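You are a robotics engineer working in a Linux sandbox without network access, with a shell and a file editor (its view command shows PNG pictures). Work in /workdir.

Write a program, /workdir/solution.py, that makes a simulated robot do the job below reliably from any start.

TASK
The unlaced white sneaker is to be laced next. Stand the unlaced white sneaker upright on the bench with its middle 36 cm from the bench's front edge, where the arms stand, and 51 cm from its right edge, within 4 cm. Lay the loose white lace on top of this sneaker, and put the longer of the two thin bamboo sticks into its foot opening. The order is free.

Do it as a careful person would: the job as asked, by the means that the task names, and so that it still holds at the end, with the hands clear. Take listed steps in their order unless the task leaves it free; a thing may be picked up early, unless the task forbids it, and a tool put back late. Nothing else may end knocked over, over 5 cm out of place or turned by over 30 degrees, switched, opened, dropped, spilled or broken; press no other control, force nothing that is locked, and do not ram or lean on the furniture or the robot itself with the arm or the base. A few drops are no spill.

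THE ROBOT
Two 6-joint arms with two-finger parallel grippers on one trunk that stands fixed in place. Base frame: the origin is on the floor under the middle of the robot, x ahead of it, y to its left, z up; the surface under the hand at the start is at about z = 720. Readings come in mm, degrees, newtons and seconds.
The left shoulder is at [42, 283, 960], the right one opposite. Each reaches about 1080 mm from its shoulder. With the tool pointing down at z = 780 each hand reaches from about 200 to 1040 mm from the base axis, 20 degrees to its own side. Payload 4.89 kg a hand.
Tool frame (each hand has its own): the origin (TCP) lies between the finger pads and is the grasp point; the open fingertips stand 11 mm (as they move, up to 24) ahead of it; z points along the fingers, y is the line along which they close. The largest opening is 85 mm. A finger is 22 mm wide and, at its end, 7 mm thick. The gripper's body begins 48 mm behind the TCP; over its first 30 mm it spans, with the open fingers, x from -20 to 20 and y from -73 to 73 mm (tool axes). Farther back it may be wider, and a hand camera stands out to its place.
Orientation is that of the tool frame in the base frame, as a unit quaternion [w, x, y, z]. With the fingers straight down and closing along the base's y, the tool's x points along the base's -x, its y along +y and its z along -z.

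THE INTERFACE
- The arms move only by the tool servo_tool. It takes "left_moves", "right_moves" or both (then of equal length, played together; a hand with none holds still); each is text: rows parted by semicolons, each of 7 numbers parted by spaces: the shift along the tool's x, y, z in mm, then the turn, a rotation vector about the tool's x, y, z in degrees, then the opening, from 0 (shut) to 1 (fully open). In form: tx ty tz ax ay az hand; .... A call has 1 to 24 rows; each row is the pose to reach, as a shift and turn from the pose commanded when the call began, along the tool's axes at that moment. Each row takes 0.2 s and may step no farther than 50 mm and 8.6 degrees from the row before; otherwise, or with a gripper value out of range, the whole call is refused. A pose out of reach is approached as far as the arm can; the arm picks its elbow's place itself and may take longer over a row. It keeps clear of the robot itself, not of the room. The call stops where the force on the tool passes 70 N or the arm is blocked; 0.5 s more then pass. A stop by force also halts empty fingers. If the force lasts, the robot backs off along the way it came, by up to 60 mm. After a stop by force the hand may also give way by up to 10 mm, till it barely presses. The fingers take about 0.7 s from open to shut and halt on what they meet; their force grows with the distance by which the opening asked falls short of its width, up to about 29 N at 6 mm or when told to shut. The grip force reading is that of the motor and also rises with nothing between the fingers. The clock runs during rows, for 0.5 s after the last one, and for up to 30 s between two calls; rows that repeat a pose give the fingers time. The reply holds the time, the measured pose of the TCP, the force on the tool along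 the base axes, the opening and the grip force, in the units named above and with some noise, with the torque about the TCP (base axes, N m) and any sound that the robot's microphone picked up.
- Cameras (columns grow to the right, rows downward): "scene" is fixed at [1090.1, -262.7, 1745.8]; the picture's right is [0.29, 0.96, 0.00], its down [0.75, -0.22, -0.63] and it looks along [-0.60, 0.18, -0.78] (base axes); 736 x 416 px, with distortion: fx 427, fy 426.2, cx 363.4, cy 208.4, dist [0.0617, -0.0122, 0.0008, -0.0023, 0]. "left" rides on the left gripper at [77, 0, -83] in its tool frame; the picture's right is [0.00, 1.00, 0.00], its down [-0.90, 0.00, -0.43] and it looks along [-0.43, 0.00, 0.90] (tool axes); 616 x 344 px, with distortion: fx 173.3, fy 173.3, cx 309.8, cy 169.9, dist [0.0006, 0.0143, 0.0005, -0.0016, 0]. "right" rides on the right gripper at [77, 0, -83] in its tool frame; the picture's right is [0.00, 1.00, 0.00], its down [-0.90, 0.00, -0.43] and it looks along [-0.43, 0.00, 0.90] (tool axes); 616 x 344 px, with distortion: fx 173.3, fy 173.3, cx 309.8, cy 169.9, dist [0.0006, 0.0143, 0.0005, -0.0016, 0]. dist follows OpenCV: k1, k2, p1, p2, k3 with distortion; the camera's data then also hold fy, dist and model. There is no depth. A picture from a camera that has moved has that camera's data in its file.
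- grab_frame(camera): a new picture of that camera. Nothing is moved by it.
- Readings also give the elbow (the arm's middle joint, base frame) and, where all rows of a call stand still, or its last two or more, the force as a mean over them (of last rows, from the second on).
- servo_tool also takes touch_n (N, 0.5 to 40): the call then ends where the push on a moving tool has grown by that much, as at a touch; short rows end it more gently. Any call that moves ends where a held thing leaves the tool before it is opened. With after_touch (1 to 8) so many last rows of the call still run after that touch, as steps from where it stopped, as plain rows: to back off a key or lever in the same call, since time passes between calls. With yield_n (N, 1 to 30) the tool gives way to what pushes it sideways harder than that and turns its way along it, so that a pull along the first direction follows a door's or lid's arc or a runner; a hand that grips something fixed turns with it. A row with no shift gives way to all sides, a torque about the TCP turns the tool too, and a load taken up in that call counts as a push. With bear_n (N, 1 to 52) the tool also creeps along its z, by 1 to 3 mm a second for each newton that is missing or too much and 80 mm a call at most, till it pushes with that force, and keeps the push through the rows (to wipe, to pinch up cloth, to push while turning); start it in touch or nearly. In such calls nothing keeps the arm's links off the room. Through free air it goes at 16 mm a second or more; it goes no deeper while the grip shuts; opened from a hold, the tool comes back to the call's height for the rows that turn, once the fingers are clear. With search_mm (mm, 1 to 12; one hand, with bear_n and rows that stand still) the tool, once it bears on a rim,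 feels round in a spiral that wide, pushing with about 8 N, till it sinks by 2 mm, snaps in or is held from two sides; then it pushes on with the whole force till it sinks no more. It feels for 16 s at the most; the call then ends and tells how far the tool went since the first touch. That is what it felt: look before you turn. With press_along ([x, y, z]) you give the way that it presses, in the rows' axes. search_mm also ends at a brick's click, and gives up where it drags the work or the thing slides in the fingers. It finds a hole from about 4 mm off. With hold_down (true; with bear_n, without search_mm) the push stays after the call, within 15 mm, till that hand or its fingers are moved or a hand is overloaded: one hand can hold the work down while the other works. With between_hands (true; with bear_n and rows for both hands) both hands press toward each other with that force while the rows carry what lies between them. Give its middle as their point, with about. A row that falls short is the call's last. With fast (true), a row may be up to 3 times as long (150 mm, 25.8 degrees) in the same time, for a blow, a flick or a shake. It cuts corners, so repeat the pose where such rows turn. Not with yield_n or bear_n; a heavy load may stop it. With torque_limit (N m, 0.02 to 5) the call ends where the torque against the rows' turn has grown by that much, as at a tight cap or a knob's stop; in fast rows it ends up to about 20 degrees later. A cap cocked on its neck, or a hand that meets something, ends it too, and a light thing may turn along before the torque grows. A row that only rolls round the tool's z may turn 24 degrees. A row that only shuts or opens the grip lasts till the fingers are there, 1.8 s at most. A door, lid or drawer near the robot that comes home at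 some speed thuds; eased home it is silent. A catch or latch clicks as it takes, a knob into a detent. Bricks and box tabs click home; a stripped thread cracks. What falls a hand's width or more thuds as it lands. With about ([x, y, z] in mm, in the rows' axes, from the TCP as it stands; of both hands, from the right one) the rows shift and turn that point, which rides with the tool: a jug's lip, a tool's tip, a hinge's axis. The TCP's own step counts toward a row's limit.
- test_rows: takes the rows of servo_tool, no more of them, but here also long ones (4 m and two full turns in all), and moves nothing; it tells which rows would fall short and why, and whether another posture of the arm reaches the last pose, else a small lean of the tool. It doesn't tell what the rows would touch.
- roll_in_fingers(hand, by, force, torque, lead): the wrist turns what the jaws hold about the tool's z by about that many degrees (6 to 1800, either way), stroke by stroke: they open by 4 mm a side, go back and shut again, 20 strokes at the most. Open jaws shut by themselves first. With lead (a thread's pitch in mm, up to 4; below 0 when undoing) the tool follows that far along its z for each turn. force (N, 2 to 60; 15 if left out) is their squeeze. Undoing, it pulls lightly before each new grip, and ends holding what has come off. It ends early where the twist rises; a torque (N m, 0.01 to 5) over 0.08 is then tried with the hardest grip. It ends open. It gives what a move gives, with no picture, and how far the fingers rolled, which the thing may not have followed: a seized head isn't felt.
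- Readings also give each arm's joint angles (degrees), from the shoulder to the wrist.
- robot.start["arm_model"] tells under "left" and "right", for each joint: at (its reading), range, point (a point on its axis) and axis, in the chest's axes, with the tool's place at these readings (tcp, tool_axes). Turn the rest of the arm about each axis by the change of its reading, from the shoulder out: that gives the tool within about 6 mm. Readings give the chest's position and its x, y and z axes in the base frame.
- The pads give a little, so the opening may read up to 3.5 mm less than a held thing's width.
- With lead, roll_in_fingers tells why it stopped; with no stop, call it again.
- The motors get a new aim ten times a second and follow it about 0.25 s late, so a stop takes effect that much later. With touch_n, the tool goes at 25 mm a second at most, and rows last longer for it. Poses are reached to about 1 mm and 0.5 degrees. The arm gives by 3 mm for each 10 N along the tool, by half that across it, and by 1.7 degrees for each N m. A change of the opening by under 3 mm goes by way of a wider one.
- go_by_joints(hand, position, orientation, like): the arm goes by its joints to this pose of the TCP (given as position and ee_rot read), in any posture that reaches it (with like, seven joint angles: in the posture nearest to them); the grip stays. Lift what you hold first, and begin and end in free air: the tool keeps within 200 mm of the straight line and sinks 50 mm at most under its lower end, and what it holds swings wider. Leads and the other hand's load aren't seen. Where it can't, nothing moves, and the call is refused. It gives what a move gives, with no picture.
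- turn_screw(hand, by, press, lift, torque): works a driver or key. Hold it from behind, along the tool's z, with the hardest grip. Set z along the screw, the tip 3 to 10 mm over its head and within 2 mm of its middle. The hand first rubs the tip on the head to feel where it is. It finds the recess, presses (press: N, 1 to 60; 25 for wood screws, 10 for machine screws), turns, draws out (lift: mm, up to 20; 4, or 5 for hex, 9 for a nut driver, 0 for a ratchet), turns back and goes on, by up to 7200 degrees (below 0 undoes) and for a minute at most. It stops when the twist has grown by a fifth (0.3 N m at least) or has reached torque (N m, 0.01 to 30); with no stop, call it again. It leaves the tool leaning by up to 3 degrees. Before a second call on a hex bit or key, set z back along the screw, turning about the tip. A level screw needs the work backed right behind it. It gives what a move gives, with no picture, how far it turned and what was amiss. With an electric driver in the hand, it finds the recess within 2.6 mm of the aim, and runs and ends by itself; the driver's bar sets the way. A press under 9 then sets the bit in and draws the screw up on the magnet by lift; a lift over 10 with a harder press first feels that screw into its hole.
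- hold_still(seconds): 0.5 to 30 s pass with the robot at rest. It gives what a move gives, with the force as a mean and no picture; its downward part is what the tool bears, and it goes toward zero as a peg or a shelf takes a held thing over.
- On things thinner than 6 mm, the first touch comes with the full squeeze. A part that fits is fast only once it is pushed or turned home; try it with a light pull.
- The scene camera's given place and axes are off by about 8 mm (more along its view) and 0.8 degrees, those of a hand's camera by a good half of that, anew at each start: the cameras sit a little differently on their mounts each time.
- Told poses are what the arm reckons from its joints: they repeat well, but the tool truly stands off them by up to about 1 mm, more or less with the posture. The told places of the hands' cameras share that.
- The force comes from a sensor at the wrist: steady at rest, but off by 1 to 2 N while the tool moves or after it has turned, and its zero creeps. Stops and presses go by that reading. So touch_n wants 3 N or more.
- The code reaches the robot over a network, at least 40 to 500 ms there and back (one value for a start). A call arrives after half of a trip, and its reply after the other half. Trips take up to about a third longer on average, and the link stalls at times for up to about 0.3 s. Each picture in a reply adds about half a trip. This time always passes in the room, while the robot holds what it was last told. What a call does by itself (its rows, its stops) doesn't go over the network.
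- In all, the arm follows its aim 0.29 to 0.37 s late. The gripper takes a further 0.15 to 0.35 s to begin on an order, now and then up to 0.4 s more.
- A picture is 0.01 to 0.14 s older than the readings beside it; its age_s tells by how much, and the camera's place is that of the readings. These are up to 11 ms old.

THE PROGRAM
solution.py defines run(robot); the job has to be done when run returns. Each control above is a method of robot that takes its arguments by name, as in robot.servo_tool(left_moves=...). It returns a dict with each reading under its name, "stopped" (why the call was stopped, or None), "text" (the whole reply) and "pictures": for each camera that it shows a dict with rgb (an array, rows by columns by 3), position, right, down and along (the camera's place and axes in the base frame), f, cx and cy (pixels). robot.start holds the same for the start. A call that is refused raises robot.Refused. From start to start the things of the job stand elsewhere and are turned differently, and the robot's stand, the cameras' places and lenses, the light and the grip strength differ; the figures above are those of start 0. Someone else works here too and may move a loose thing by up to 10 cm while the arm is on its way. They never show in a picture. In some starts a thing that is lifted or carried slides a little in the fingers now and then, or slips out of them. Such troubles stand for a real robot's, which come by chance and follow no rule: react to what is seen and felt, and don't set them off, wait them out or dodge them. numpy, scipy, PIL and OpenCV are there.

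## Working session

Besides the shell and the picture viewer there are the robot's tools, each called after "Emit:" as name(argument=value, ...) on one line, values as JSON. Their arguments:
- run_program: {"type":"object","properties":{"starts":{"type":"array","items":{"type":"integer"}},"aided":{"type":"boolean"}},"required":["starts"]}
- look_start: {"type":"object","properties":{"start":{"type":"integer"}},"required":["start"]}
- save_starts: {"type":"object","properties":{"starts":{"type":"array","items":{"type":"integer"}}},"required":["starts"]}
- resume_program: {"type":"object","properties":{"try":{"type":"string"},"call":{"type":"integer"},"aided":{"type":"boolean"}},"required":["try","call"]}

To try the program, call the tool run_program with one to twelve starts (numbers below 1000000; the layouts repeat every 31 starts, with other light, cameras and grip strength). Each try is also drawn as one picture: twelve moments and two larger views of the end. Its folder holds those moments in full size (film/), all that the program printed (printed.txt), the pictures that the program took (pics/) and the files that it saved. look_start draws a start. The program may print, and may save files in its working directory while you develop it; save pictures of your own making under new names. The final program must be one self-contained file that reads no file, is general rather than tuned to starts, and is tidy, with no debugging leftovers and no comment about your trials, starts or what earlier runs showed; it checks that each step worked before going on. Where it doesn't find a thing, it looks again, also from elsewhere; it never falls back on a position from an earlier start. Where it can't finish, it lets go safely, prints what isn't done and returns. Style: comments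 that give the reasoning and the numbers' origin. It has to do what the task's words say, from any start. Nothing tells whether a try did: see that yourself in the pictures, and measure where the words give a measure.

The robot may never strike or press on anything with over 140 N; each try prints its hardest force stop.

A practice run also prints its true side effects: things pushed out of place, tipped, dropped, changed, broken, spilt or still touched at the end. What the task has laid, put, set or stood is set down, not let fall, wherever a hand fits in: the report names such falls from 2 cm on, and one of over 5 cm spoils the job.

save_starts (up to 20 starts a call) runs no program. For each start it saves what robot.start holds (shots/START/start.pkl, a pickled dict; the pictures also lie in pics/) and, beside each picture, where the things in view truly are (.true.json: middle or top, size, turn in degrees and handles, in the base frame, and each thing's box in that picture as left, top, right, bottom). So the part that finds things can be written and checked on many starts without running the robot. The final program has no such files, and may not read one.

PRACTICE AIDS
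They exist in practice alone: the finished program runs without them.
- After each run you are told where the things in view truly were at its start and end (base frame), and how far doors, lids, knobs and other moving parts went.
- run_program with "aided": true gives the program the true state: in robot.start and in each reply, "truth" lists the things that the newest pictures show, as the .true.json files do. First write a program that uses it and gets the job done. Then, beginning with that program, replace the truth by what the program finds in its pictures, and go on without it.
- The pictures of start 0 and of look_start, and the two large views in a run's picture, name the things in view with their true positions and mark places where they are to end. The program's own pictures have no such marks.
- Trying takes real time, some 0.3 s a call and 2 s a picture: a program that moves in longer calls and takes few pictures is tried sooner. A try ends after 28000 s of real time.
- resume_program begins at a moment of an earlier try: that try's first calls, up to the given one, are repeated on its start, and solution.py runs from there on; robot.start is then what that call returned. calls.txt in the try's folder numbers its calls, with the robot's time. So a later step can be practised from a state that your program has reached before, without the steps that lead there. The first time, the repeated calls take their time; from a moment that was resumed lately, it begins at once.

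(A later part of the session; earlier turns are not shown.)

Emit:
resume_program(try="032_start57", call=1)

```text
start 57: the program ran to its end; ended at 121 s after 424 calls; force stops 0; side effects: none; picture: runs/034_start57/film.png
truly, at the start (base frame, mm): unlaced white sneaker middle [273.0, 140.0, 773.0], turned -87.0 degrees; workbench top [535.0, -20.0, 720.0], turned -90.0 degrees; white lace middle [351.0, -257.0, 727.0]; bamboo lacing stick middle [570.0, 125.0, 722.0], turned 65.0 degrees; striped lace middle [679.0, 297.0, 750.0]; white sneaker middle [691.0, 245.0, 773.0], turned -54.0 degrees; shoe cleaner spray trigger middle [509.0, -531.0, 900.0], turned to -0.0 degrees (shut 0.0, open 20.0); brown dusting brush middle [705.0, -385.0, 737.0], turned -2.0 degrees; cream polishing rag middle [722.0, -133.0, 726.0], its own corners [[643.0, -107.0, 723.0], [645.0, -108.0, 729.0], [794.0, -97.0, 729.0], [792.0, -94.0, 723.0]], 55% lying open; sponge middle [550.0, -450.0, 736.0]; black canvas shoe middle [757.0, -32.0, 764.0], turned 169.0 degrees; blue palm brush middle [849.0, 232.0, 735.0], turned -65.0 degrees; beige skate shoe middle [950.0, 425.0, 867.0], turned 19.0 degrees; pale buffing brush middle [645.0, -510.0, 737.0], turned -95.0 degrees; shoe cleaner spray middle [520.0, -560.0, 832.0], turned -70.0 degrees
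truly, at the end (base frame, mm): unlaced white sneaker middle [273.0, 140.0, 773.0], turned -87.0 degrees; workbench top [535.0, -20.0, 720.0], turned -90.0 degrees; white lace middle [351.0, -257.0, 727.0]; bamboo lacing stick middle [570.0, 125.0, 722.0], turned 65.0 degrees; shoe cleaner spray trigger middle [509.0, -531.0, 900.0], turned to -0.0 degrees (shut 0.0, open 20.0); shoe cleaner spray middle [520.0, -560.0, 832.0], turned -70.0 degrees; sponge middle [550.0, -450.0, 736.0]; pale buffing brush middle [645.0, -510.0, 737.0], turned -95.0 degrees
truly, parts that move: shoe cleaner spray trigger turns from 0 (shut) to 20 (open) degrees: -0 at the start, -0 to -0 on the way, -0 at the end
right
[180.   0.]   -/  - |   -/  - |   -/  -
[195.   0.]   -/  - |   -/  - |   -/  -
[210.   0.]   0/  - |   -/  - |   0/  0
[225.   0.]   0/  - |   0/  0 |   0/  0
[180.  90.]   -/  - |   -/  - |   -/  -
[195.  90.]   -/  - |   -/  - |   -/  -
[210.  90.]   0/  - |   -/  - |   0/  0
[225.  90.]   0/  - |   0/  0 |   0/  0
[180. 180.]   -/  - |   -/  - |   -/  -
[195. 180.]   -/  - |   -/  - |   -/  -
[210. 180.]   -/  - |   -/  - |   0/ 15
[225. 180.] -15/  - |   0/ 15 |   0/ 15
right hand would fall short: row 2 (row 2: the arm would meet the robot's body; short by 29.0 mm and 0.0 degrees; no clear posture reaches the last pose from here)
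left
[180.   0.]   -/  - |   -/  - |   -/  -
[195.   0.]   -/  - |   -/  - |   -/  -
[210.   0.]   0/  0 |   -/  - |   -/  0
[225.   0.]   0/  0 |   0/  0 |   -/  0
[180.  90.]   -/  - |   -/  - |   -/  -
[195.  90.]   -/  - |   -/  - |   -/  -
[210.  90.]   0/  0 |   -/  - |   -/  0
[225.  90.]   0/  0 |   0/  0 |   -/  0
[180. 180.]   -/  - |   -/  - |   -/  -
[195. 180.]   -/  - |   -/  - |   -/  -
[210. 180.]   0/  0 |   -/  - |   -/  0
[225. 180.]   0/  0 |   0/  0 |   -/  0
left hand would fall short: row 2 (row 2: the arm would meet the robot's body; short by 28.0 mm and 0.0 degrees; no clear posture reaches the last pose from here)
rounds 0
```

```bash
cd /workdir && ls . src dev && wc -l src/* && cat src/a_head.py src/c_move.py
```

```text
.:
dev
pics
runs
shots
solution.py
src
start0

dev:
all.py
b_see_v1.py
base.py
build.py
c4.pkl
cam.py
data.py
ed.py
ends.py
final_031.py
gather.py
hull.npy
hull.py
inhand.py
lib.py
lines.py
margins.py
mock.py
mont.py
pairs.py
pr.sh
seq.py
src_025
src_027
src_029
src_031
story.py
sum.py
tri.py
x_drop.py
x_drop2.py
x_gl.py
x_lace.py
x_map.py
x_off.py
x_open.py
x_reach.py
x_rel.py
x_stub.py

src:
a_head.py
b_see.py
c_move.py
d_job.py
z_debug.py
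  114 src/a_head.py
  414 src/b_see.py
  172 src/c_move.py
  487 src/d_job.py
   20 src/z_debug.py
 1207 total
"""Stands the unlaced white sneaker at its place on the bench, leans the longer bamboo
stick into its foot opening and lays the white lace on top of it.

Everything is found with the hand cameras. One hand works at a time, whichever has the
things in easy reach. Things may be moved by someone else or slip, so each is looked at
again just before it is touched, and a loop does whichever part of the job the pictures
show as not done.

Lengths are in mm, angles in degrees, forces in newtons. Sizes of the sneaker, the lace,
the sticks and the gripper are measures of those things; no place on the bench is assumed.
"""
from itertools import product
from typing import NamedTuple

import cv2
import numpy as np
from scipy import ndimage
from scipy.optimize import least_squares
from scipy.signal import find_peaks
from scipy.spatial import cKDTree
from scipy.spatial.distance import cdist
from scipy.spatial.transform import Rotation
from scipy.stats import siegelslopes

# From the task.
BENCH_Z = 720.0
FROM_FRONT, FROM_RIGHT = 360.0, 510.0

# The sneaker (275 x 107 x 107) in its own frame: the origin is on the bench under its
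# middle, x runs to the toe, z up. Its ten yellow lace loops are its clearest marks.
LOOPS = np.array([(x, side * y, z) for side in (-1, 1) for x, y, z in (
    (-17.0, 31.0, 90.8), (1.8, 28.5, 86.0), (20.7, 28.0, 78.8), (40.3, 28.4, 70.4),
    (57.2, 27.6, 64.5))])
FOOT_OPENING = np.array([(x, y, 84.0) for x in (-95, -75, -55) for y in (-12, 12)])
INSOLE = 27.0
WHITE_TOP = np.array([(x, y, z) for x, z in ((10, 82.0), (40, 72.0), (75, 52.0), (105, 52.0))
                      for y in (-12, 12)])
# Cross sections (x, half width at the sole, half width at the top, height) and, between
# them, points all over its sides and top.
SECTIONS = np.array([(-138, 10, 5, 60), (-120, 34, 20, 101), (-28, 42, 28, 107),
                     (45, 53, 34, 74), (100, 42, 28, 58), (138, 12, 8, 40)])
SKIN = np.array([(x, side * y, z)
                 for x, sole, top, height in np.linspace(SECTIONS[:-1], SECTIONS[1:], 10).reshape(-1, 4)
                 for y, z in (*np.linspace((sole, 0), (top, height), 9), (top / 3, height))
                 for side in (-1, 1)])

# The long stick measures 170, the short one 115: a length within 22 of 170 tells the long one.
STICK_LENGTH, STICK_SLACK = 170.0, 22.0

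# Warmth is log(red / blue), measured from the bench's. Bare bench stays within BARE of
# that, shadows included; the white of the lace and the sneaker lies at WHITE.
BARE, WHITE = 0.12, 0.08
# Along a bare tongue the brightness varies by 0.05 at most. The loose white lace makes that
# 0.09 or more, the other white sneaker's black lacing over 0.3.
CROSSED, LACED = 0.07, 0.15

UP = np.array([0.0, 0.0, 1.0])


class Unfinished(Exception):
    """The job can't go on."""


class Missing(Exception):
    """The stick or the lace can't be got; the rest of the job can still be done."""


def about_z(angle):
    return Rotation.from_euler("z", angle, degrees=True).as_matrix()


def heading(angle):
    """The level unit vector at this angle from the base's x."""
    return about_z(angle)[:, 0]


def angle_of(vector):
    return float(np.degrees(np.arctan2(vector[1], vector[0])))


def wrap(angle):
    return (angle + 180.0) % 360.0 - 180.0


class Place(NamedTuple):
    """A level frame on the bench top."""
    x: float
    y: float
    yaw: float = 0.0

    @classmethod
    def under(cls, points, yaw=0.0):
        """The place under a point, or under the middle of several."""
        return cls(*np.reshape(points, (-1, 3)).mean(axis=0)[:2], yaw)

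    @property
    def origin(self):
        return np.array([self.x, self.y, BENCH_Z])

    def to_base(self, points):
        return np.asarray(points, float) @ about_z(self.yaw).T + self.origin

    def to_own(self, points):
        return (np.asarray(points, float) - self.origin) @ about_z(self.yaw)

    def distance(self, other):
        return float(np.hypot(self.x - other.x, self.y - other.y))

    def grid(self, x_range, y_range, step, z=0.0):
        """Points in the base frame; rows run along this frame's x, columns along its y."""
        x, y = np.meshgrid(np.arange(*x_range, step), np.arange(*y_range, step), indexing="ij")
        return self.to_base(np.stack([x, y, np.full(x.shape, z)], axis=-1))


# ---------------------------------------------------------------------------- moving

# From the robot's description: the camera's place in the tool frame and the widest opening.
CAMERA, WIDEST = np.array([77.0, 0.0, -83.0]), 85.0
# The nearly shut fingertips stand this far ahead of the TCP.
FINGERTIP = 24.0
# At this height the fingertips pass well over the shoes and the stick's upper end (125).
TRAVEL_Z = BENCH_Z + 190.0
# Here they clear everything on the bench, the spray bottle (225) included.
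PARK_Z = BENCH_Z + 360.0
# With the fingers down a hand reaches from about 280 to 870 from its arm's first axis, and
# it has to keep about 300 from the other arm's.
EASY_REACH, REACH_SLACK = 570.0, 220.0


def tool_axes(yaw, pitch=0.0):
    """Fingers down with the camera behind them as seen along yaw; pitch tilts them toward it."""
    return about_z(yaw) @ Rotation.from_euler("y", 180.0 + pitch, degrees=True).as_matrix()


class Grip(NamedTuple):
    """A pose of the hand at which its fingers, opened to width, go round a thing."""
    position: np.ndarray
    yaw: float
    pitch: float
    width: float

    @property
    def hover(self):
        """Where the hand takes its last look before it goes in along its fingers."""
        return self.position - 120 * tool_axes(self.yaw, self.pitch)[:, 2]

    def clearance(self, sneaker):
        """How far the hand, taken as a few balls (x, y, z, radius), stays from the sneaker."""
        balls = np.array([(77, 0, -97, 30), (35, 0, -95, 25), (0, 0, -95, 42)] + [
            (0, side * y, z, radius) for side in (-1, 1) for y, z, radius in (
                (self.width / 2 + 4, 8, 12), (self.width / 2 + 8, -18, 15),
                (self.width / 4 + 28, -50, 22))])
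        centres = self.position + balls[:, :3] @ tool_axes(self.yaw, self.pitch).T
        return float((cdist(sneaker.to_own(centres), SKIN) - balls[:, 3:]).min())


class Arm:
    """One arm, moved along straight lines in the base frame."""

    def __init__(self, robot, side):
        self.robot, self.side = robot, side
        self.sign = 1 if side == "left" else -1
        # Where the first joint's axis stands, by the arm's model.
        self.foot = np.array([60.0, 420.0 * self.sign])
        self.mount = np.zeros(6)
        self.opening = 1.0
        self.read(robot.start)

    def read(self, reply):
        w, x, y, z = reply[f"{self.side}_ee_rot"]
        self.axes = Rotation.from_quat([x, y, z, w]).as_matrix()
        self.position = np.array(reply[f"{self.side}_position"], float)
        self.yaw = wrap(angle_of(self.axes[:, 1]) - 90)
        self.pitch = float(np.degrees(np.arcsin(self.axes[2, 0])))
        self.width = reply[f"{self.side}_gripper_width"]
        self.push = -float(self.axes[:, 2] @ reply[f"{self.side}_ft_force"])
        DEBUG('read', self.side, reply=reply, arm=self)

    @property
    def holds(self):
        """Whether something keeps the fingers from closing; the thinnest thing reads 3.5."""
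        return self.width > self.opening * WIDEST + 1.5

    def strain(self, points):
        """How near the worst of the points comes to a limit of the reach, which lies at 290."""
        own, other = (np.linalg.norm(np.array(points)[:, :2] - self.foot * (1, side), axis=1)
                      for side in (1, -1))
        return max(*abs(own - EASY_REACH), *(EASY_REACH + 20 - other))

    def reaches(self, position, yaw, pitch=0.0):
        """Whether the hand can go in along its fingers to this pose, short of the wrist's end stops.

        The wrist turns 175 either way and stands 133 beside the arm's plane.
        """
        out = position[:2] - self.foot
        wrist = self.sign * (yaw - angle_of(out)) - np.degrees(133 / np.linalg.norm(out))
        if abs(wrist) > 163 or abs(yaw) > 173:
            return False
        # A row turns the short way round, so one in between leads the test the way that move goes.
        axes = tool_axes(yaw, pitch)
        between = np.r_[position[:2], TRAVEL_Z], tool_axes((self.yaw + yaw) / 2, pitch)
        rows = self.rows([between] + [(position - back * axes[:, 2], axes) for back in (120, 60, 0)])
        return "fall short" not in self.robot.test_rows(**{f"{self.side}_moves": rows})["text"]

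    def rows(self, poses):
        return "; ".join(" ".join(f"{value:.3f}" for value in (
            *(position - self.position) @ self.axes,
            *Rotation.from_matrix(self.axes.T @ axes).as_rotvec(degrees=True), self.opening))
            for position, axes in poses)

    def move(self, position=None, yaw=None, pitch=None, opening=None, step=40.0, turn=8.0,
             rest=1, point=np.zeros(3), **stops):
        """Brings point (in the tool frame) to position; tells whether nothing stopped it.

        step and turn are the most that a row may make, within the robot's limits of 50 and 8.6;
        rest rows at the end let the arm settle.
        """
        if opening is not None:
            self.opening = opening
        position = self.position + self.axes @ point if position is None else position
        end = np.r_[position, self.yaw if yaw is None else yaw, self.pitch if pitch is None else pitch]
        for _ in range(4):
            start = np.r_[self.position + self.axes @ point, self.yaw, self.pitch]
            way = end - start
            count = int(max(np.linalg.norm(way[:3]) / step, np.linalg.norm(way[3:]) / turn)) + 1
            # A call has 24 rows at most, and a row's rotation vector stays under half a turn.
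            part = np.minimum(np.arange(1, min(count + rest, 21) + 1) / count, 1)
            poses = [(v[:3] - tool_axes(*v[3:]) @ point, tool_axes(*v[3:]))
                     for v in start + part[:, None] * way]
            reply = self.robot.servo_tool(**{f"{self.side}_moves": self.rows(poses)}, **stops)
            self.read(reply)
            if reply["stopped"]:
                if "left the tool" in reply["stopped"]:
                    print("It slipped out of the fingers.")
                return False
            if part[-1] == 1 and np.linalg.norm(self.position + self.axes @ point - position) < 10:
                return True
        return False

    def feel(self, position, touch_n, step, point=np.zeros(3)):
        """Moves toward position as far as the first touch; tells whether there was none.

        The force reading is off by 1 to 2 N in motion, so touch_n is 3 N or more, the more the
        faster. It may also jump in free air: a touch counts only once the next call gets no farther.
        """
        for _ in range(10):
            before = self.position
            if self.move(position, step=step, point=point, touch_n=touch_n):
                return True
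            if np.linalg.norm(self.position - before) < min(2.0, step / 2):
                break
        return False

    def rise(self, height=TRAVEL_Z, step=25.0):
        return self.position[2] > height - 5 or self.move(np.r_[self.position[:2], height], step=step)

    def travel(self, position, yaw, pitch=0.0):
        """Takes the open, empty hand to a pose that is clear above the bench."""
        self.rise()
        return self.move(position, yaw, pitch, opening=1.0, rest=2)

    def shut(self, position=None, width=0.0):
        # The fingers may begin 0.75 s late and need 0.7 s: five rows and the call's last 0.5 s.
        self.move(position, opening=width / WIDEST, rest=5)
        return self.holds

    def park(self):
        """Takes the hand out to its own side, out of the other one's way."""
        self.rise(PARK_Z, step=40)
        self.travel(np.array([380.0, 600.0 * self.sign, PARK_Z]), 0.0)

    def picture(self):
        data = self.robot.grab_frame(camera=self.side)["pictures"][self.side]
        DEBUG('picture', data=data, arm=self)
        return Picture(data, self.mount, self.width > 80)

    def look_at(self, target, distance, yaw=0.0, lean=5.0):
        """A picture of target, looking along yaw and leaning from straight down by lean.

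        The middle of the part that the gripper leaves free lies 5 degrees off the fingers' line.
        """
        ray = np.sin(np.radians(lean)) * heading(yaw) - np.cos(np.radians(lean)) * UP
        self.travel(target - distance * ray - tool_axes(yaw, 5 - lean) @ CAMERA, yaw, 5 - lean)
        return self.picture()
```

```bash
cd /workdir && cat src/d_job.py
```

```text
# ---------------------------------------------------------------------------- the job

# Just behind its tongue the sneaker is 74 wide, so the fingers (85) fit round it, and they
# stay clear of the stick and the lace.
SNEAKER_GRIP, SNEAKER_WIDTH = np.array([-45.0, -1.0, 64.0]), 74.0
# High enough to pass over the lace's coil (25), low enough to land on its sole if it slips.
SNEAKER_LIFT = 38.0
# The stick is held 140 from its tip, between the very fingertips, pointing away from the camera.
STICK_TIP = np.array([-140.0, 0.0, 22.0])
# With its tip on the insole under the tongue the stick rests on the heel's collar at about 32
# degrees. It goes in steeper, so that the fingers stay over the collar, and settles by 1 cm.
RESTING_SLOPE, STICK_SLOPE = 32.0, 40.0
OVER_OPENING, ON_INSOLE = np.array([-95.0, 0.0, 122.0]), np.array([-2.0, 0.0, INSOLE])
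# How far the fingertips stand ahead of the TCP at each opening as they close. The last two
# steps add 1 to 2, as the strands need room under them when they are squeezed.
CLOSING_ARC = ((68, 17.4), (60, 19.2), (51, 20.6), (42, 21.8), (32, 23.2), (23, 24.8), (15, 26.0))
# On the middle of the tongue the loops keep the coil from sliding off.
LACE_REST, TONGUE_SLOPE = np.array([25.0, 0.0, 77.0]), 18.0
# From this far beside the sneaker's middle line, the camera sees it past what the hand holds.
BESIDE = 120.0
# Of the 40 that the task allows, this much may be used up; the rest is for errors in seeing.
GOAL_SLACK = 20.0
# Views (yaw, lean) of the sneaker from both sides, slanted so that the hand's shadow misses
# it, and roughly where the wrist is for them, from the sneaker.
VIEW_PAIRS = (((35, 22), (-35, -22)), ((-25, 25), (25, -18)), ((60, 12), (0, -25)))
VIEWING_WRISTS = np.array([(-90.0, -60.0, 0.0), (190.0, -130.0, 0.0)])


class Job:
    """The steps of the job, and what the pictures last showed of it."""

    def __init__(self, robot):
        self.arm, self.idle = Arm(robot, "right"), Arm(robot, "left")
        self.bench = self.goal = self.sneaker = None
        self.stick_in = self.lace_on = False
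        self.failed_grips, self.doubted = [], []

    def not_done(self):
        placed = self.sneaker is not None and self.sneaker.distance(self.goal) < GOAL_SLACK
        return [text for done, text in ((placed, "the sneaker isn't at its place"),
                                        (self.stick_in, "the stick isn't in the foot opening"),
                                        (self.lace_on, "the lace isn't on the sneaker")) if not done]

    def do(self):
        self.idle.park()
        self.find_bench()
        self.find_sneaker()
        left_at, given_up, astray = {}, [], None
        # Three steps and a last look do the job; the other rounds are for what goes wrong.
        for _ in range(30):
            DEBUG('STATE', self.sneaker, self.not_done())
            steps = (self.put_stick_in, self.stick_in), (self.lay_lace, self.lace_on)
            step = next((step for step, done in steps if not done and step not in given_up), None)
            # A thing that has gone astray may lie hidden against the sneaker, which could be
            # stood on it. So it is fetched before the sneaker is put right.
            if (step is None or step != astray) and (route := self.plan_route()):
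                self.move_sneaker(*route)
            elif step is not None:
                try:
                    grip = step(left_at.get(step))
                    astray = None if self.put_back(grip) else step
                    left_at[step] = Place.under(self.arm.position)
                except Missing as reason:
                    print(reason)
                    given_up.append(step)
            elif self.withdraw():
                return
            self.inspect()
        raise Unfinished("Too many attempts failed.")

    def use_hand_for(self, *points):
        """Changes hands if the points are hard to reach for this one and easier for the other."""
        if self.arm.strain(points) > max(REACH_SLACK, self.idle.strain(points)):
            self.arm.park()
            self.arm, self.idle = self.idle, self.arm
            self.arm.travel(np.r_[points[0][:2], PARK_Z], 0.0)
            if self.sneaker is not None and not self.arm.mount.any():
                self.sneaker = self.measure_sneaker(self.sneaker)[0] or self.sneaker

    # ------------------------------------------------------------------ looking

    def find_bench(self):
        """Looks down beside the right shoulder for the corner, then again from right over it."""
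        for x, y in ((230, -640), (330, -800), (380, -480), (200, -950), (400, -250)):
            rough = find_bench_corner(self.arm.look_at(Place(x, y).origin, 450, lean=-5))
            if rough is not None:
                self.bench = find_bench_corner(self.arm.look_at(rough.to_base([150, -5, 0]), 450))
            DEBUG('BENCH', rough, self.bench)
            if self.bench is not None:
                self.goal = Place.under(self.bench.to_base([FROM_FRONT, FROM_RIGHT, 0]))
                DEBUG('GOAL', self.goal)
                return
        raise Unfinished("The bench's front right corner wasn't found.")

    def search(self, seen=None):
        """Pictures, each with the area it shows: where a thing was last seen, then the whole bench."""
        # From 500 up a picture covers about 760, so these four overlap on all that the arms reach.
        areas = [Place.under(self.bench.to_base([x, y, 0]))
                 for x, y in ((200, 620), (420, 700), (200, 350), (200, 900))]
        for yaw, lean in ((0, 5), (-50, -10), (50, 20)):
            if seen is not None:
                yield self.arm.look_at(seen.origin, 400, yaw, lean), seen
            for area in areas:
                yield self.arm.look_at(area.origin, 500, yaw, lean), area

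    def measure_sneaker(self, rough, views=VIEW_PAIRS[0]):
        """Looks at a sneaker from two sides; gives its place (None if they disagree) and the pictures.

        The first time that a hand does this, and whenever its views differ a little, it also
        corrects its camera's pose by the sneaker.
        """
        arm = self.arm
        pictures = [arm.look_at(rough.to_base([-10, 0, 70]), 280, *view)
                    for view in sorted(views, key=lambda view: abs(view[0] - arm.yaw))]
        places = [track_sneaker(picture, rough) for picture in pictures]
        DEBUG('MEASURE', places)
        if None in places or places[0].distance(places[1]) > 20:
            return None, pictures
        if not arm.mount.any() or places[0].distance(places[1]) > 5:
            arm.mount = pictures[0].mount = pictures[1].mount = fit_mount(pictures, places)
        return track_sneaker(pictures[1], places[1]), pictures

    def find_sneaker(self):
        """Finds the white sneaker whose tongue no lace crosses."""
        laced = []
        for picture, area in self.search():
            # A white sneaker in plain view scores about 0.7; half of that is worth a closer look.
            for rough in sneaker_candidates(picture, area, 400, 180, 0.35):
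                if any(rough.distance(other) < 60 for other in laced):
                    continue
                self.use_hand_for(*rough.origin + VIEWING_WRISTS)
                place, pictures = self.measure_sneaker(rough)
                if place is None:
                    continue
                DEBUG('BARE', [crossings(view, place) for view in pictures])
                if max(crossings(view, place) for view in pictures) < LACED:
                    self.sneaker = place
                    return
                laced.append(place)
        raise Unfinished("The unlaced white sneaker wasn't found.")

    def sneaker_stayed(self, picture, slack=6.0):
        """Updates the sneaker's place from the picture; tells whether it is seen where it was."""
        before, now = self.sneaker, track_sneaker(picture, self.sneaker)
        self.sneaker = now or before
        DEBUG('TRACK', now)
        return now is not None and now.distance(before) < slack and abs(wrap(now.yaw - before.yaw)) < 5

    def inspect(self):
        """Sees where the sneaker stands, and whether the stick is in it and the lace on it.

        What should be there but isn't seen is looked for again from other sides.
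        """
        expected = np.array([self.stick_in, self.lace_on])
        seen, stands = np.zeros(2, bool), False
        # A stick that has been put in may slide on till it lies flat on the insole.
        slopes = (RESTING_SLOPE, 0.0) if self.stick_in else (RESTING_SLOPE,)
        for views in VIEW_PAIRS:
            self.use_hand_for(*self.sneaker.origin + VIEWING_WRISTS)
            place, pictures = self.measure_sneaker(self.sneaker, views)
            if place is None:
                self.sneaker_stayed(self.arm.look_at(self.sneaker.origin, 430))
                continue
            self.sneaker, stands = place, True
            seen |= [any(stick_in_opening(pictures, place, slope) for slope in slopes),
                     lace_on_top(pictures, self.bench, place)]
            if (seen >= expected).all():
                break
        self.stick_in, self.lace_on = seen
        if not stands:
            self.sneaker = None
            raise Unfinished("The sneaker isn't seen standing upright any more.")

    def withdraw(self):
        """Takes the hand well clear; tells whether all is then still as it was inspected."""
        picture = self.arm.look_at(self.sneaker.origin, 420, lean=20)
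        return (self.sneaker_stayed(picture, 10)
                and not (self.lace_on and lace_fell(picture, self.bench, self.sneaker))
                and not (self.stick_in and stick_fell(picture, self.bench, self.sneaker)))

    # ------------------------------------------------------------------ the sneaker

    def plan_route(self, keep_off=None):
        """Where to turn the sneaker and where to set it down, or None if it is best left standing.

        The toe is to point left: along the bench, either wrist can line the stick and the lace
        up with it. The sneaker goes as near to its place as there is room. If one of those two
        lies there, or keep_off is a grip that it must leave free, it goes the rest of the way later.
        """
        off = self.sneaker.distance(self.goal)
        may_stay = keep_off is None and (65 < self.sneaker.yaw < 115 or self.lace_on)
        if may_stay and off < GOAL_SLACK:
            return None
        area = Place.under(self.bench.to_base([220, FROM_RIGHT + 60, 0]))
        picture = self.arm.look_at(area.origin, 540)
        self.sneaker_stayed(picture)
        room = free_room(picture, area, self.bench, self.sneaker)
        sole = SKIN[SKIN[:, 2] == 0]
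        sole = np.vstack([sole, sole / 2])

        def cost(place):
            # 12 of room round the sole covers the errors in seeing; any lack outweighs distance.
            lack = max(0.0, 12 - room(place.to_base(sole)).min())
            if keep_off is not None:
                lack += max(0.0, 25 - keep_off.clearance(place))
            return place.distance(self.goal) + 0.2 * abs(place.yaw - 90) + 20 * lack

        shifts = (0, -7, 7, -14, 14, -30, 30, -50, 50, -80, 80, -120, 120, -170, 170)
        end = min((Place(self.goal.x + dx, self.goal.y + dy, yaw)
                   for dx in shifts for dy in shifts for yaw in (90, 75, 105)), key=cost)
        DEBUG('END', end, cost(end))
        if may_stay and off < end.distance(self.goal) + 5:
            return None
        # Turning sweeps a circle of 138; with little turning to do, the direct way will serve.
        spots = area.grid((-150, 150), (-300, 300), 15.0).reshape(-1, 3)
        detour = sum(np.linalg.norm(spots - place.origin, axis=1) ** 2 for place in (self.sneaker, end))
        needed = 165 if abs(wrap(end.yaw - self.sneaker.yaw)) > 30 or off > 130 else 0
        spot = spots[np.argmin(np.sqrt(detour) + 10 * np.maximum(needed - room(spots), 0))]
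        DEBUG('SPOT', spot, room(spot))
        return spot, end

    def move_sneaker(self, spot, end):
        """One attempt to carry the sneaker to spot, turn it there and stand it at end."""
        print("Moving the sneaker.")
        self.use_hand_for(self.sneaker.to_base(SNEAKER_GRIP), spot, end.to_base(SNEAKER_GRIP))
        arm = self.arm
        for _ in range(4):
            grip = self.sneaker.to_base(SNEAKER_GRIP)
            # The camera goes on the toe's side, away from the stick, if the wrist allows.
            backward = wrap(self.sneaker.yaw - 180)
            allowed = backward < 90 and all(arm.reaches(np.r_[point[:2], grip[2]], backward)
                                            for point in (grip, spot))
            offset = -180.0 if allowed else 0.0
            arm.travel(grip + 130 * UP, wrap(self.sneaker.yaw + offset))
            if self.sneaker_stayed(arm.picture()):
                break
        else:
            return
        grip = self.sneaker.to_base(SNEAKER_GRIP)
        arm.move(grip + 75 * UP, wrap(self.sneaker.yaw + offset), step=25, rest=2)
        if not arm.feel(grip, 6, step=5):
            return
        # Asking for 8 less than its width gives the full squeeze. The sneaker narrows upward, so
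        # fingers told to shut would drag it along by its collar if it slid down in them.
        arm.shut(width=SNEAKER_WIDTH - 8)
        middle = (self.sneaker.origin - grip) @ arm.axes
        for position, yaw, step in ((self.sneaker.origin, None, 8), (spot, None, 20),
                                    (spot, end.yaw + offset, 20), (end.origin, None, 20)):
            if (abs(arm.width - SNEAKER_WIDTH) > 5
                    or not arm.move(position + SNEAKER_LIFT * UP, yaw, step=step, point=middle)):
                break
        self.sneaker = Place.under(arm.position + arm.axes @ middle, wrap(arm.yaw - offset))
        if arm.holds:
            # It may have slid in the fingers, so it goes down by feel; 16 N is well over its weight.
            arm.feel(np.r_[arm.position[:2], grip[2] - 1], 16, step=3)
        arm.move(opening=1.0, rest=3)

    # ------------------------------------------------------------------ fetching

    def make_room(self, grip):
        """Takes the sneaker out of the way of this grip."""
        self.move_sneaker(*self.plan_route(grip))
        self.inspect()

    def search_and_uncover(self, last_seen):
        """The search, and then once more with the sneaker moved off the place where it stands."""
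        yield from self.search(last_seen)
        covered = self.sneaker
        self.make_room(Grip(covered.origin + FINGERTIP * UP, covered.yaw, 0.0, WIDEST))
        yield from self.search(covered)

    def hover_over(self, name, last_seen, find, grips_for):
        """Finds the stick or the lace and lines the hand up over it; gives the grip as seen from there.

        What is found from afar is looked at from right above before the hand comes down.
        """
        for picture, area in self.search_and_uncover(last_seen):
            points, grip = find(picture, area, 380, self.bench, self.sneaker), None
            for _ in range(0 if points is None else 6):
                area = Place.under(points)
                if grip is None:
                    self.use_hand_for(area.origin, self.sneaker.origin)
                    picture = self.arm.look_at(area.origin, 350, np.clip(self.arm.yaw, -50, 50))
                else:
                    self.arm.travel(np.r_[grip.hover[:2], TRAVEL_Z], grip.yaw, grip.pitch)
                    self.arm.move(grip.hover, step=25)
                    picture = self.arm.picture()
                points = find(picture, area, 200, self.bench, self.sneaker)
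                if points is None:
                    break
                before, grip = grip, self.best_grip(grips_for(points), grip)
                if grip.clearance(self.sneaker) < 3:
                    self.make_room(grip)
                    grip = None
                elif before is not None and np.linalg.norm(grip.hover - before.hover) < 25:
                    self.arm.move(grip.hover, grip.yaw, grip.pitch, grip.width / WIDEST, rest=2)
                    return grip
        raise Missing(f"The {name} wasn't found.")

    def best_grip(self, choices, chosen=None):
        """The best of (cost, grip) that the hand reaches with 10 to spare.

        A lack of room counts against a grip, and so does having failed with it. A small bonus
        keeps the hand from swinging round to a grip that is just as good as the chosen one.
        """
        def alike(grip, other):
            return (np.linalg.norm(grip.position - other.position) < 20
                    and abs(grip.yaw - other.yaw) < 25)

        def rating(choice):
            cost, grip = choice
            return (cost - min(grip.clearance(self.sneaker), 8)
                    + 5 * sum(alike(grip, failed) for failed in self.failed_grips)
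                    - 2 * (chosen is not None and alike(grip, chosen)))

        for _, grip in sorted(choices, key=rating):
            if self.arm.reaches(grip.position - 10 * UP, grip.yaw, grip.pitch):
                DEBUG('GRIP', _, grip.clearance(self.sneaker), *grip[:3])
                return grip
        raise Missing("A thing lies out of reach.")

    def carry_to_sneaker(self, offset):
        """Brings what is held beside the sneaker and makes sure of the sneaker's place from there."""
        arm = self.arm
        if not arm.rise(step=14):
            return False
        for _ in range(3):
            yaw = wrap(self.sneaker.yaw + offset)
            camera = self.sneaker.to_base([0, BESIDE, 290]) - 15 * heading(yaw)
            position = camera - tool_axes(yaw) @ CAMERA
            if not (arm.holds and arm.move(position, yaw, 0.0, step=25, rest=2)):
                return False
            if self.sneaker_stayed(arm.picture()):
                return arm.holds
        return False

    def still_there(self, place, shows):
        """A last look before the fingers shut or open, in case someone has just moved the thing.

        The hand or its shadow may hide it, so a place that was doubted and found again is trusted.
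        """
        trusted = any(place.distance(other) < 10 for other in self.doubted)
        if trusted or shows(self.arm.picture(), place):
            return True
        self.doubted.append(place)
        return False

    def put_back(self, grip):
        """If the hand still holds a thing, lays it back where it was taken from and tells so."""
        arm = self.arm
        if not arm.holds:
            return False
        if np.linalg.norm(arm.position - grip.position) > 10:
            arm.rise()
            arm.move(np.r_[grip.position[:2], TRAVEL_Z], grip.yaw, grip.pitch, step=25)
            arm.feel(grip.position, 6, step=10)
        arm.move(opening=grip.width / WIDEST, rest=3)
        return True

    # ------------------------------------------------------------------ the stick

    @staticmethod
    def stick_grips(ends):
        """(cost, grip) for either end; the camera is better on the robot's side, off the clutter."""
        for tip, other in (ends, ends[::-1]):
            yaw = angle_of(tip - other)
            position = ends.mean(axis=0) + STICK_LENGTH / 2 * heading(yaw) - tool_axes(yaw) @ STICK_TIP
            yield -heading(yaw)[0], Grip(position, yaw, 0.0, 21.0)

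    def pinch_stick(self, grip):
        """The stick is only 4 thick, so the fingertips feel for the bench and shut right there."""
        arm = self.arm
        return (arm.feel(grip.position + 8 * UP, 6, step=15)
                and not arm.feel(grip.position - 6 * UP, 4, step=1.5)
                and arm.shut() and arm.width < 7)

    def put_stick_in(self, last_seen):
        """One attempt; gives the grip that was tried."""
        print("Putting the stick in.")
        grip = self.hover_over("longer stick", last_seen, find_stick, self.stick_grips)
        arm = self.arm
        if not self.pinch_stick(grip):
            self.failed_grips.append(grip)
        elif self.carry_to_sneaker(0):
            # It is tilted beside the sneaker, so that its tip can't catch the tongue.
            beside, over = self.sneaker.to_base([OVER_OPENING + (0, BESIDE, 0), OVER_OPENING])
            if (arm.move(beside, self.sneaker.yaw, STICK_SLOPE, step=25, turn=6, point=STICK_TIP)
                    and arm.move(over, step=25, rest=2, point=STICK_TIP) and arm.holds):
                arm.feel(self.sneaker.to_base(ON_INSOLE), 4, step=6, point=STICK_TIP)
                # The collar is 80 high at its lowest; a tip 25 under that is inside.
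                tip = self.sneaker.to_own(arm.position + arm.axes @ STICK_TIP)
                if tip[2] < 55 and self.still_there(self.sneaker, heel_under_fingers):
                    # Opened by only 25, the fingers guide the stick onto the middle of the collar.
                    arm.move(opening=0.3, rest=3)
                    arm.move(arm.position - 50 * arm.axes[:, 2], step=12)
                    self.stick_in = True
                else:
                    arm.move(over, step=12, point=STICK_TIP)
        return grip

    # ------------------------------------------------------------------ the lace

    @staticmethod
    def lace_grips(points):
        """(cost, grip) all round; the open fingers best gather the coil across its narrow way.

        Close to the robot the arm gets down to the bench only with the hand leaning.
        """
        for yaw in np.arange(-170.0, 171.0, 10.0):
            frame = Place.under(points, yaw)
            along, across, _ = frame.to_own(points).T
            sides = np.percentile(across[np.argsort(abs(along))[:len(along) // 3]], [1, 99])
            # Loose ends are better on the camera's side, where the toe will bear them.
            cost = across.std() + 0.1 * (along.max() + along.min()) + max(np.ptp(sides) - 68, 0)
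            for pitch in (0.0, 15.0, -15.0, 30.0, -30.0):
                # A leaning fingertip (22 wide) stands on its corner.
                axes = tool_axes(yaw, pitch)
                tips = frame.to_base([0, sides.mean(), 11 * abs(axes[2, 0])])
                yield cost + 0.08 * abs(pitch), Grip(tips - FINGERTIP * axes[:, 2], yaw, pitch, WIDEST)

    def coil_between_fingers(self, picture, place):
        """Whether the coil's middle is within 20 of theirs; from so near they hide part of it."""
        points = find_lace(picture, place, 150, self.bench, self.sneaker, share=0.2)
        DEBUG('COIL', None if points is None else place.distance(Place.under(points)))
        return points is not None and place.distance(Place.under(points)) < 20

    def gather_lace(self, grip):
        """Sweeps the whole coil together; a turn left hanging would pull it off the sneaker.

        The hand follows the fingertips' arc step by step, so that they just brush the bench. If
        they push with more than 5 N, as on a strand, it eases off; the arm gives 1 mm for 4 N.
        """
        arm = self.arm
        tips = Place.under(grip.position + FINGERTIP * arm.axes[:, 2])
        if not (arm.feel(grip.position, 8, step=15)
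                and self.still_there(tips, self.coil_between_fingers)):
            return False
        free, eased = arm.push, 0.0
        for width, ahead in CLOSING_ARC:
            deeper = FINGERTIP - ahead - eased
            arm.move(grip.position + deeper * arm.axes[:, 2], opening=width / WIDEST)
            eased += max(arm.push - free - 5, 0) / 4
        return arm.shut(arm.position + UP)

    def lay_lace(self, last_seen):
        """One attempt; gives the grip that was tried."""
        print("Laying the lace.")
        grip = self.hover_over("white lace", last_seen, find_lace, self.lace_grips)
        arm = self.arm
        if not self.gather_lace(grip):
            self.failed_grips.append(grip)
        elif self.carry_to_sneaker(-180):
            rest, tips = self.sneaker.to_base(LACE_REST), np.array([0.0, 0.0, FINGERTIP])
            yaw = wrap(self.sneaker.yaw - 180)
            # The coil reaches up to 70 from the fingertips, so it comes in higher than that.
            if (arm.move(rest + 95 * UP, yaw, -TONGUE_SLOPE, step=20, rest=3, point=tips)
                    and arm.move(rest + 30 * UP, step=10, rest=2, point=tips)
                    and arm.holds and self.still_there(self.sneaker, loops_under_fingers)):
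                arm.feel(rest - 6 * UP, 3, step=2.2, point=tips)
                # Opened in steps, the bunched coil spreads without springing off.
                position = arm.position + 2 * UP
                for opening in (0.25, 0.4, 0.6, 1.0):
                    arm.move(position, opening=opening)
                arm.rise(step=10)
                self.lace_on = True
        return grip

    def let_go(self):
        """Sets down whatever is still held, right where it is, and takes the hand clear."""
        arm = self.arm
        if arm.holds:
            arm.move(np.r_[arm.position[:2], BENCH_Z + FINGERTIP], step=10, touch_n=6)
            arm.move(opening=min(1.0, arm.width / WIDEST + 0.3), rest=3)
        arm.rise(TRAVEL_Z + 100)


def run(robot):
    job = Job(robot)
    try:
        job.do()
    except (Unfinished, robot.Refused) as reason:
        print(reason)
        job.let_go()
    if job.not_done():
        print(f"Not finished: {'; '.join(job.not_done())}.")
    else:
        print("Done: the sneaker stands at its place, with the stick in it and the lace on top.")
```

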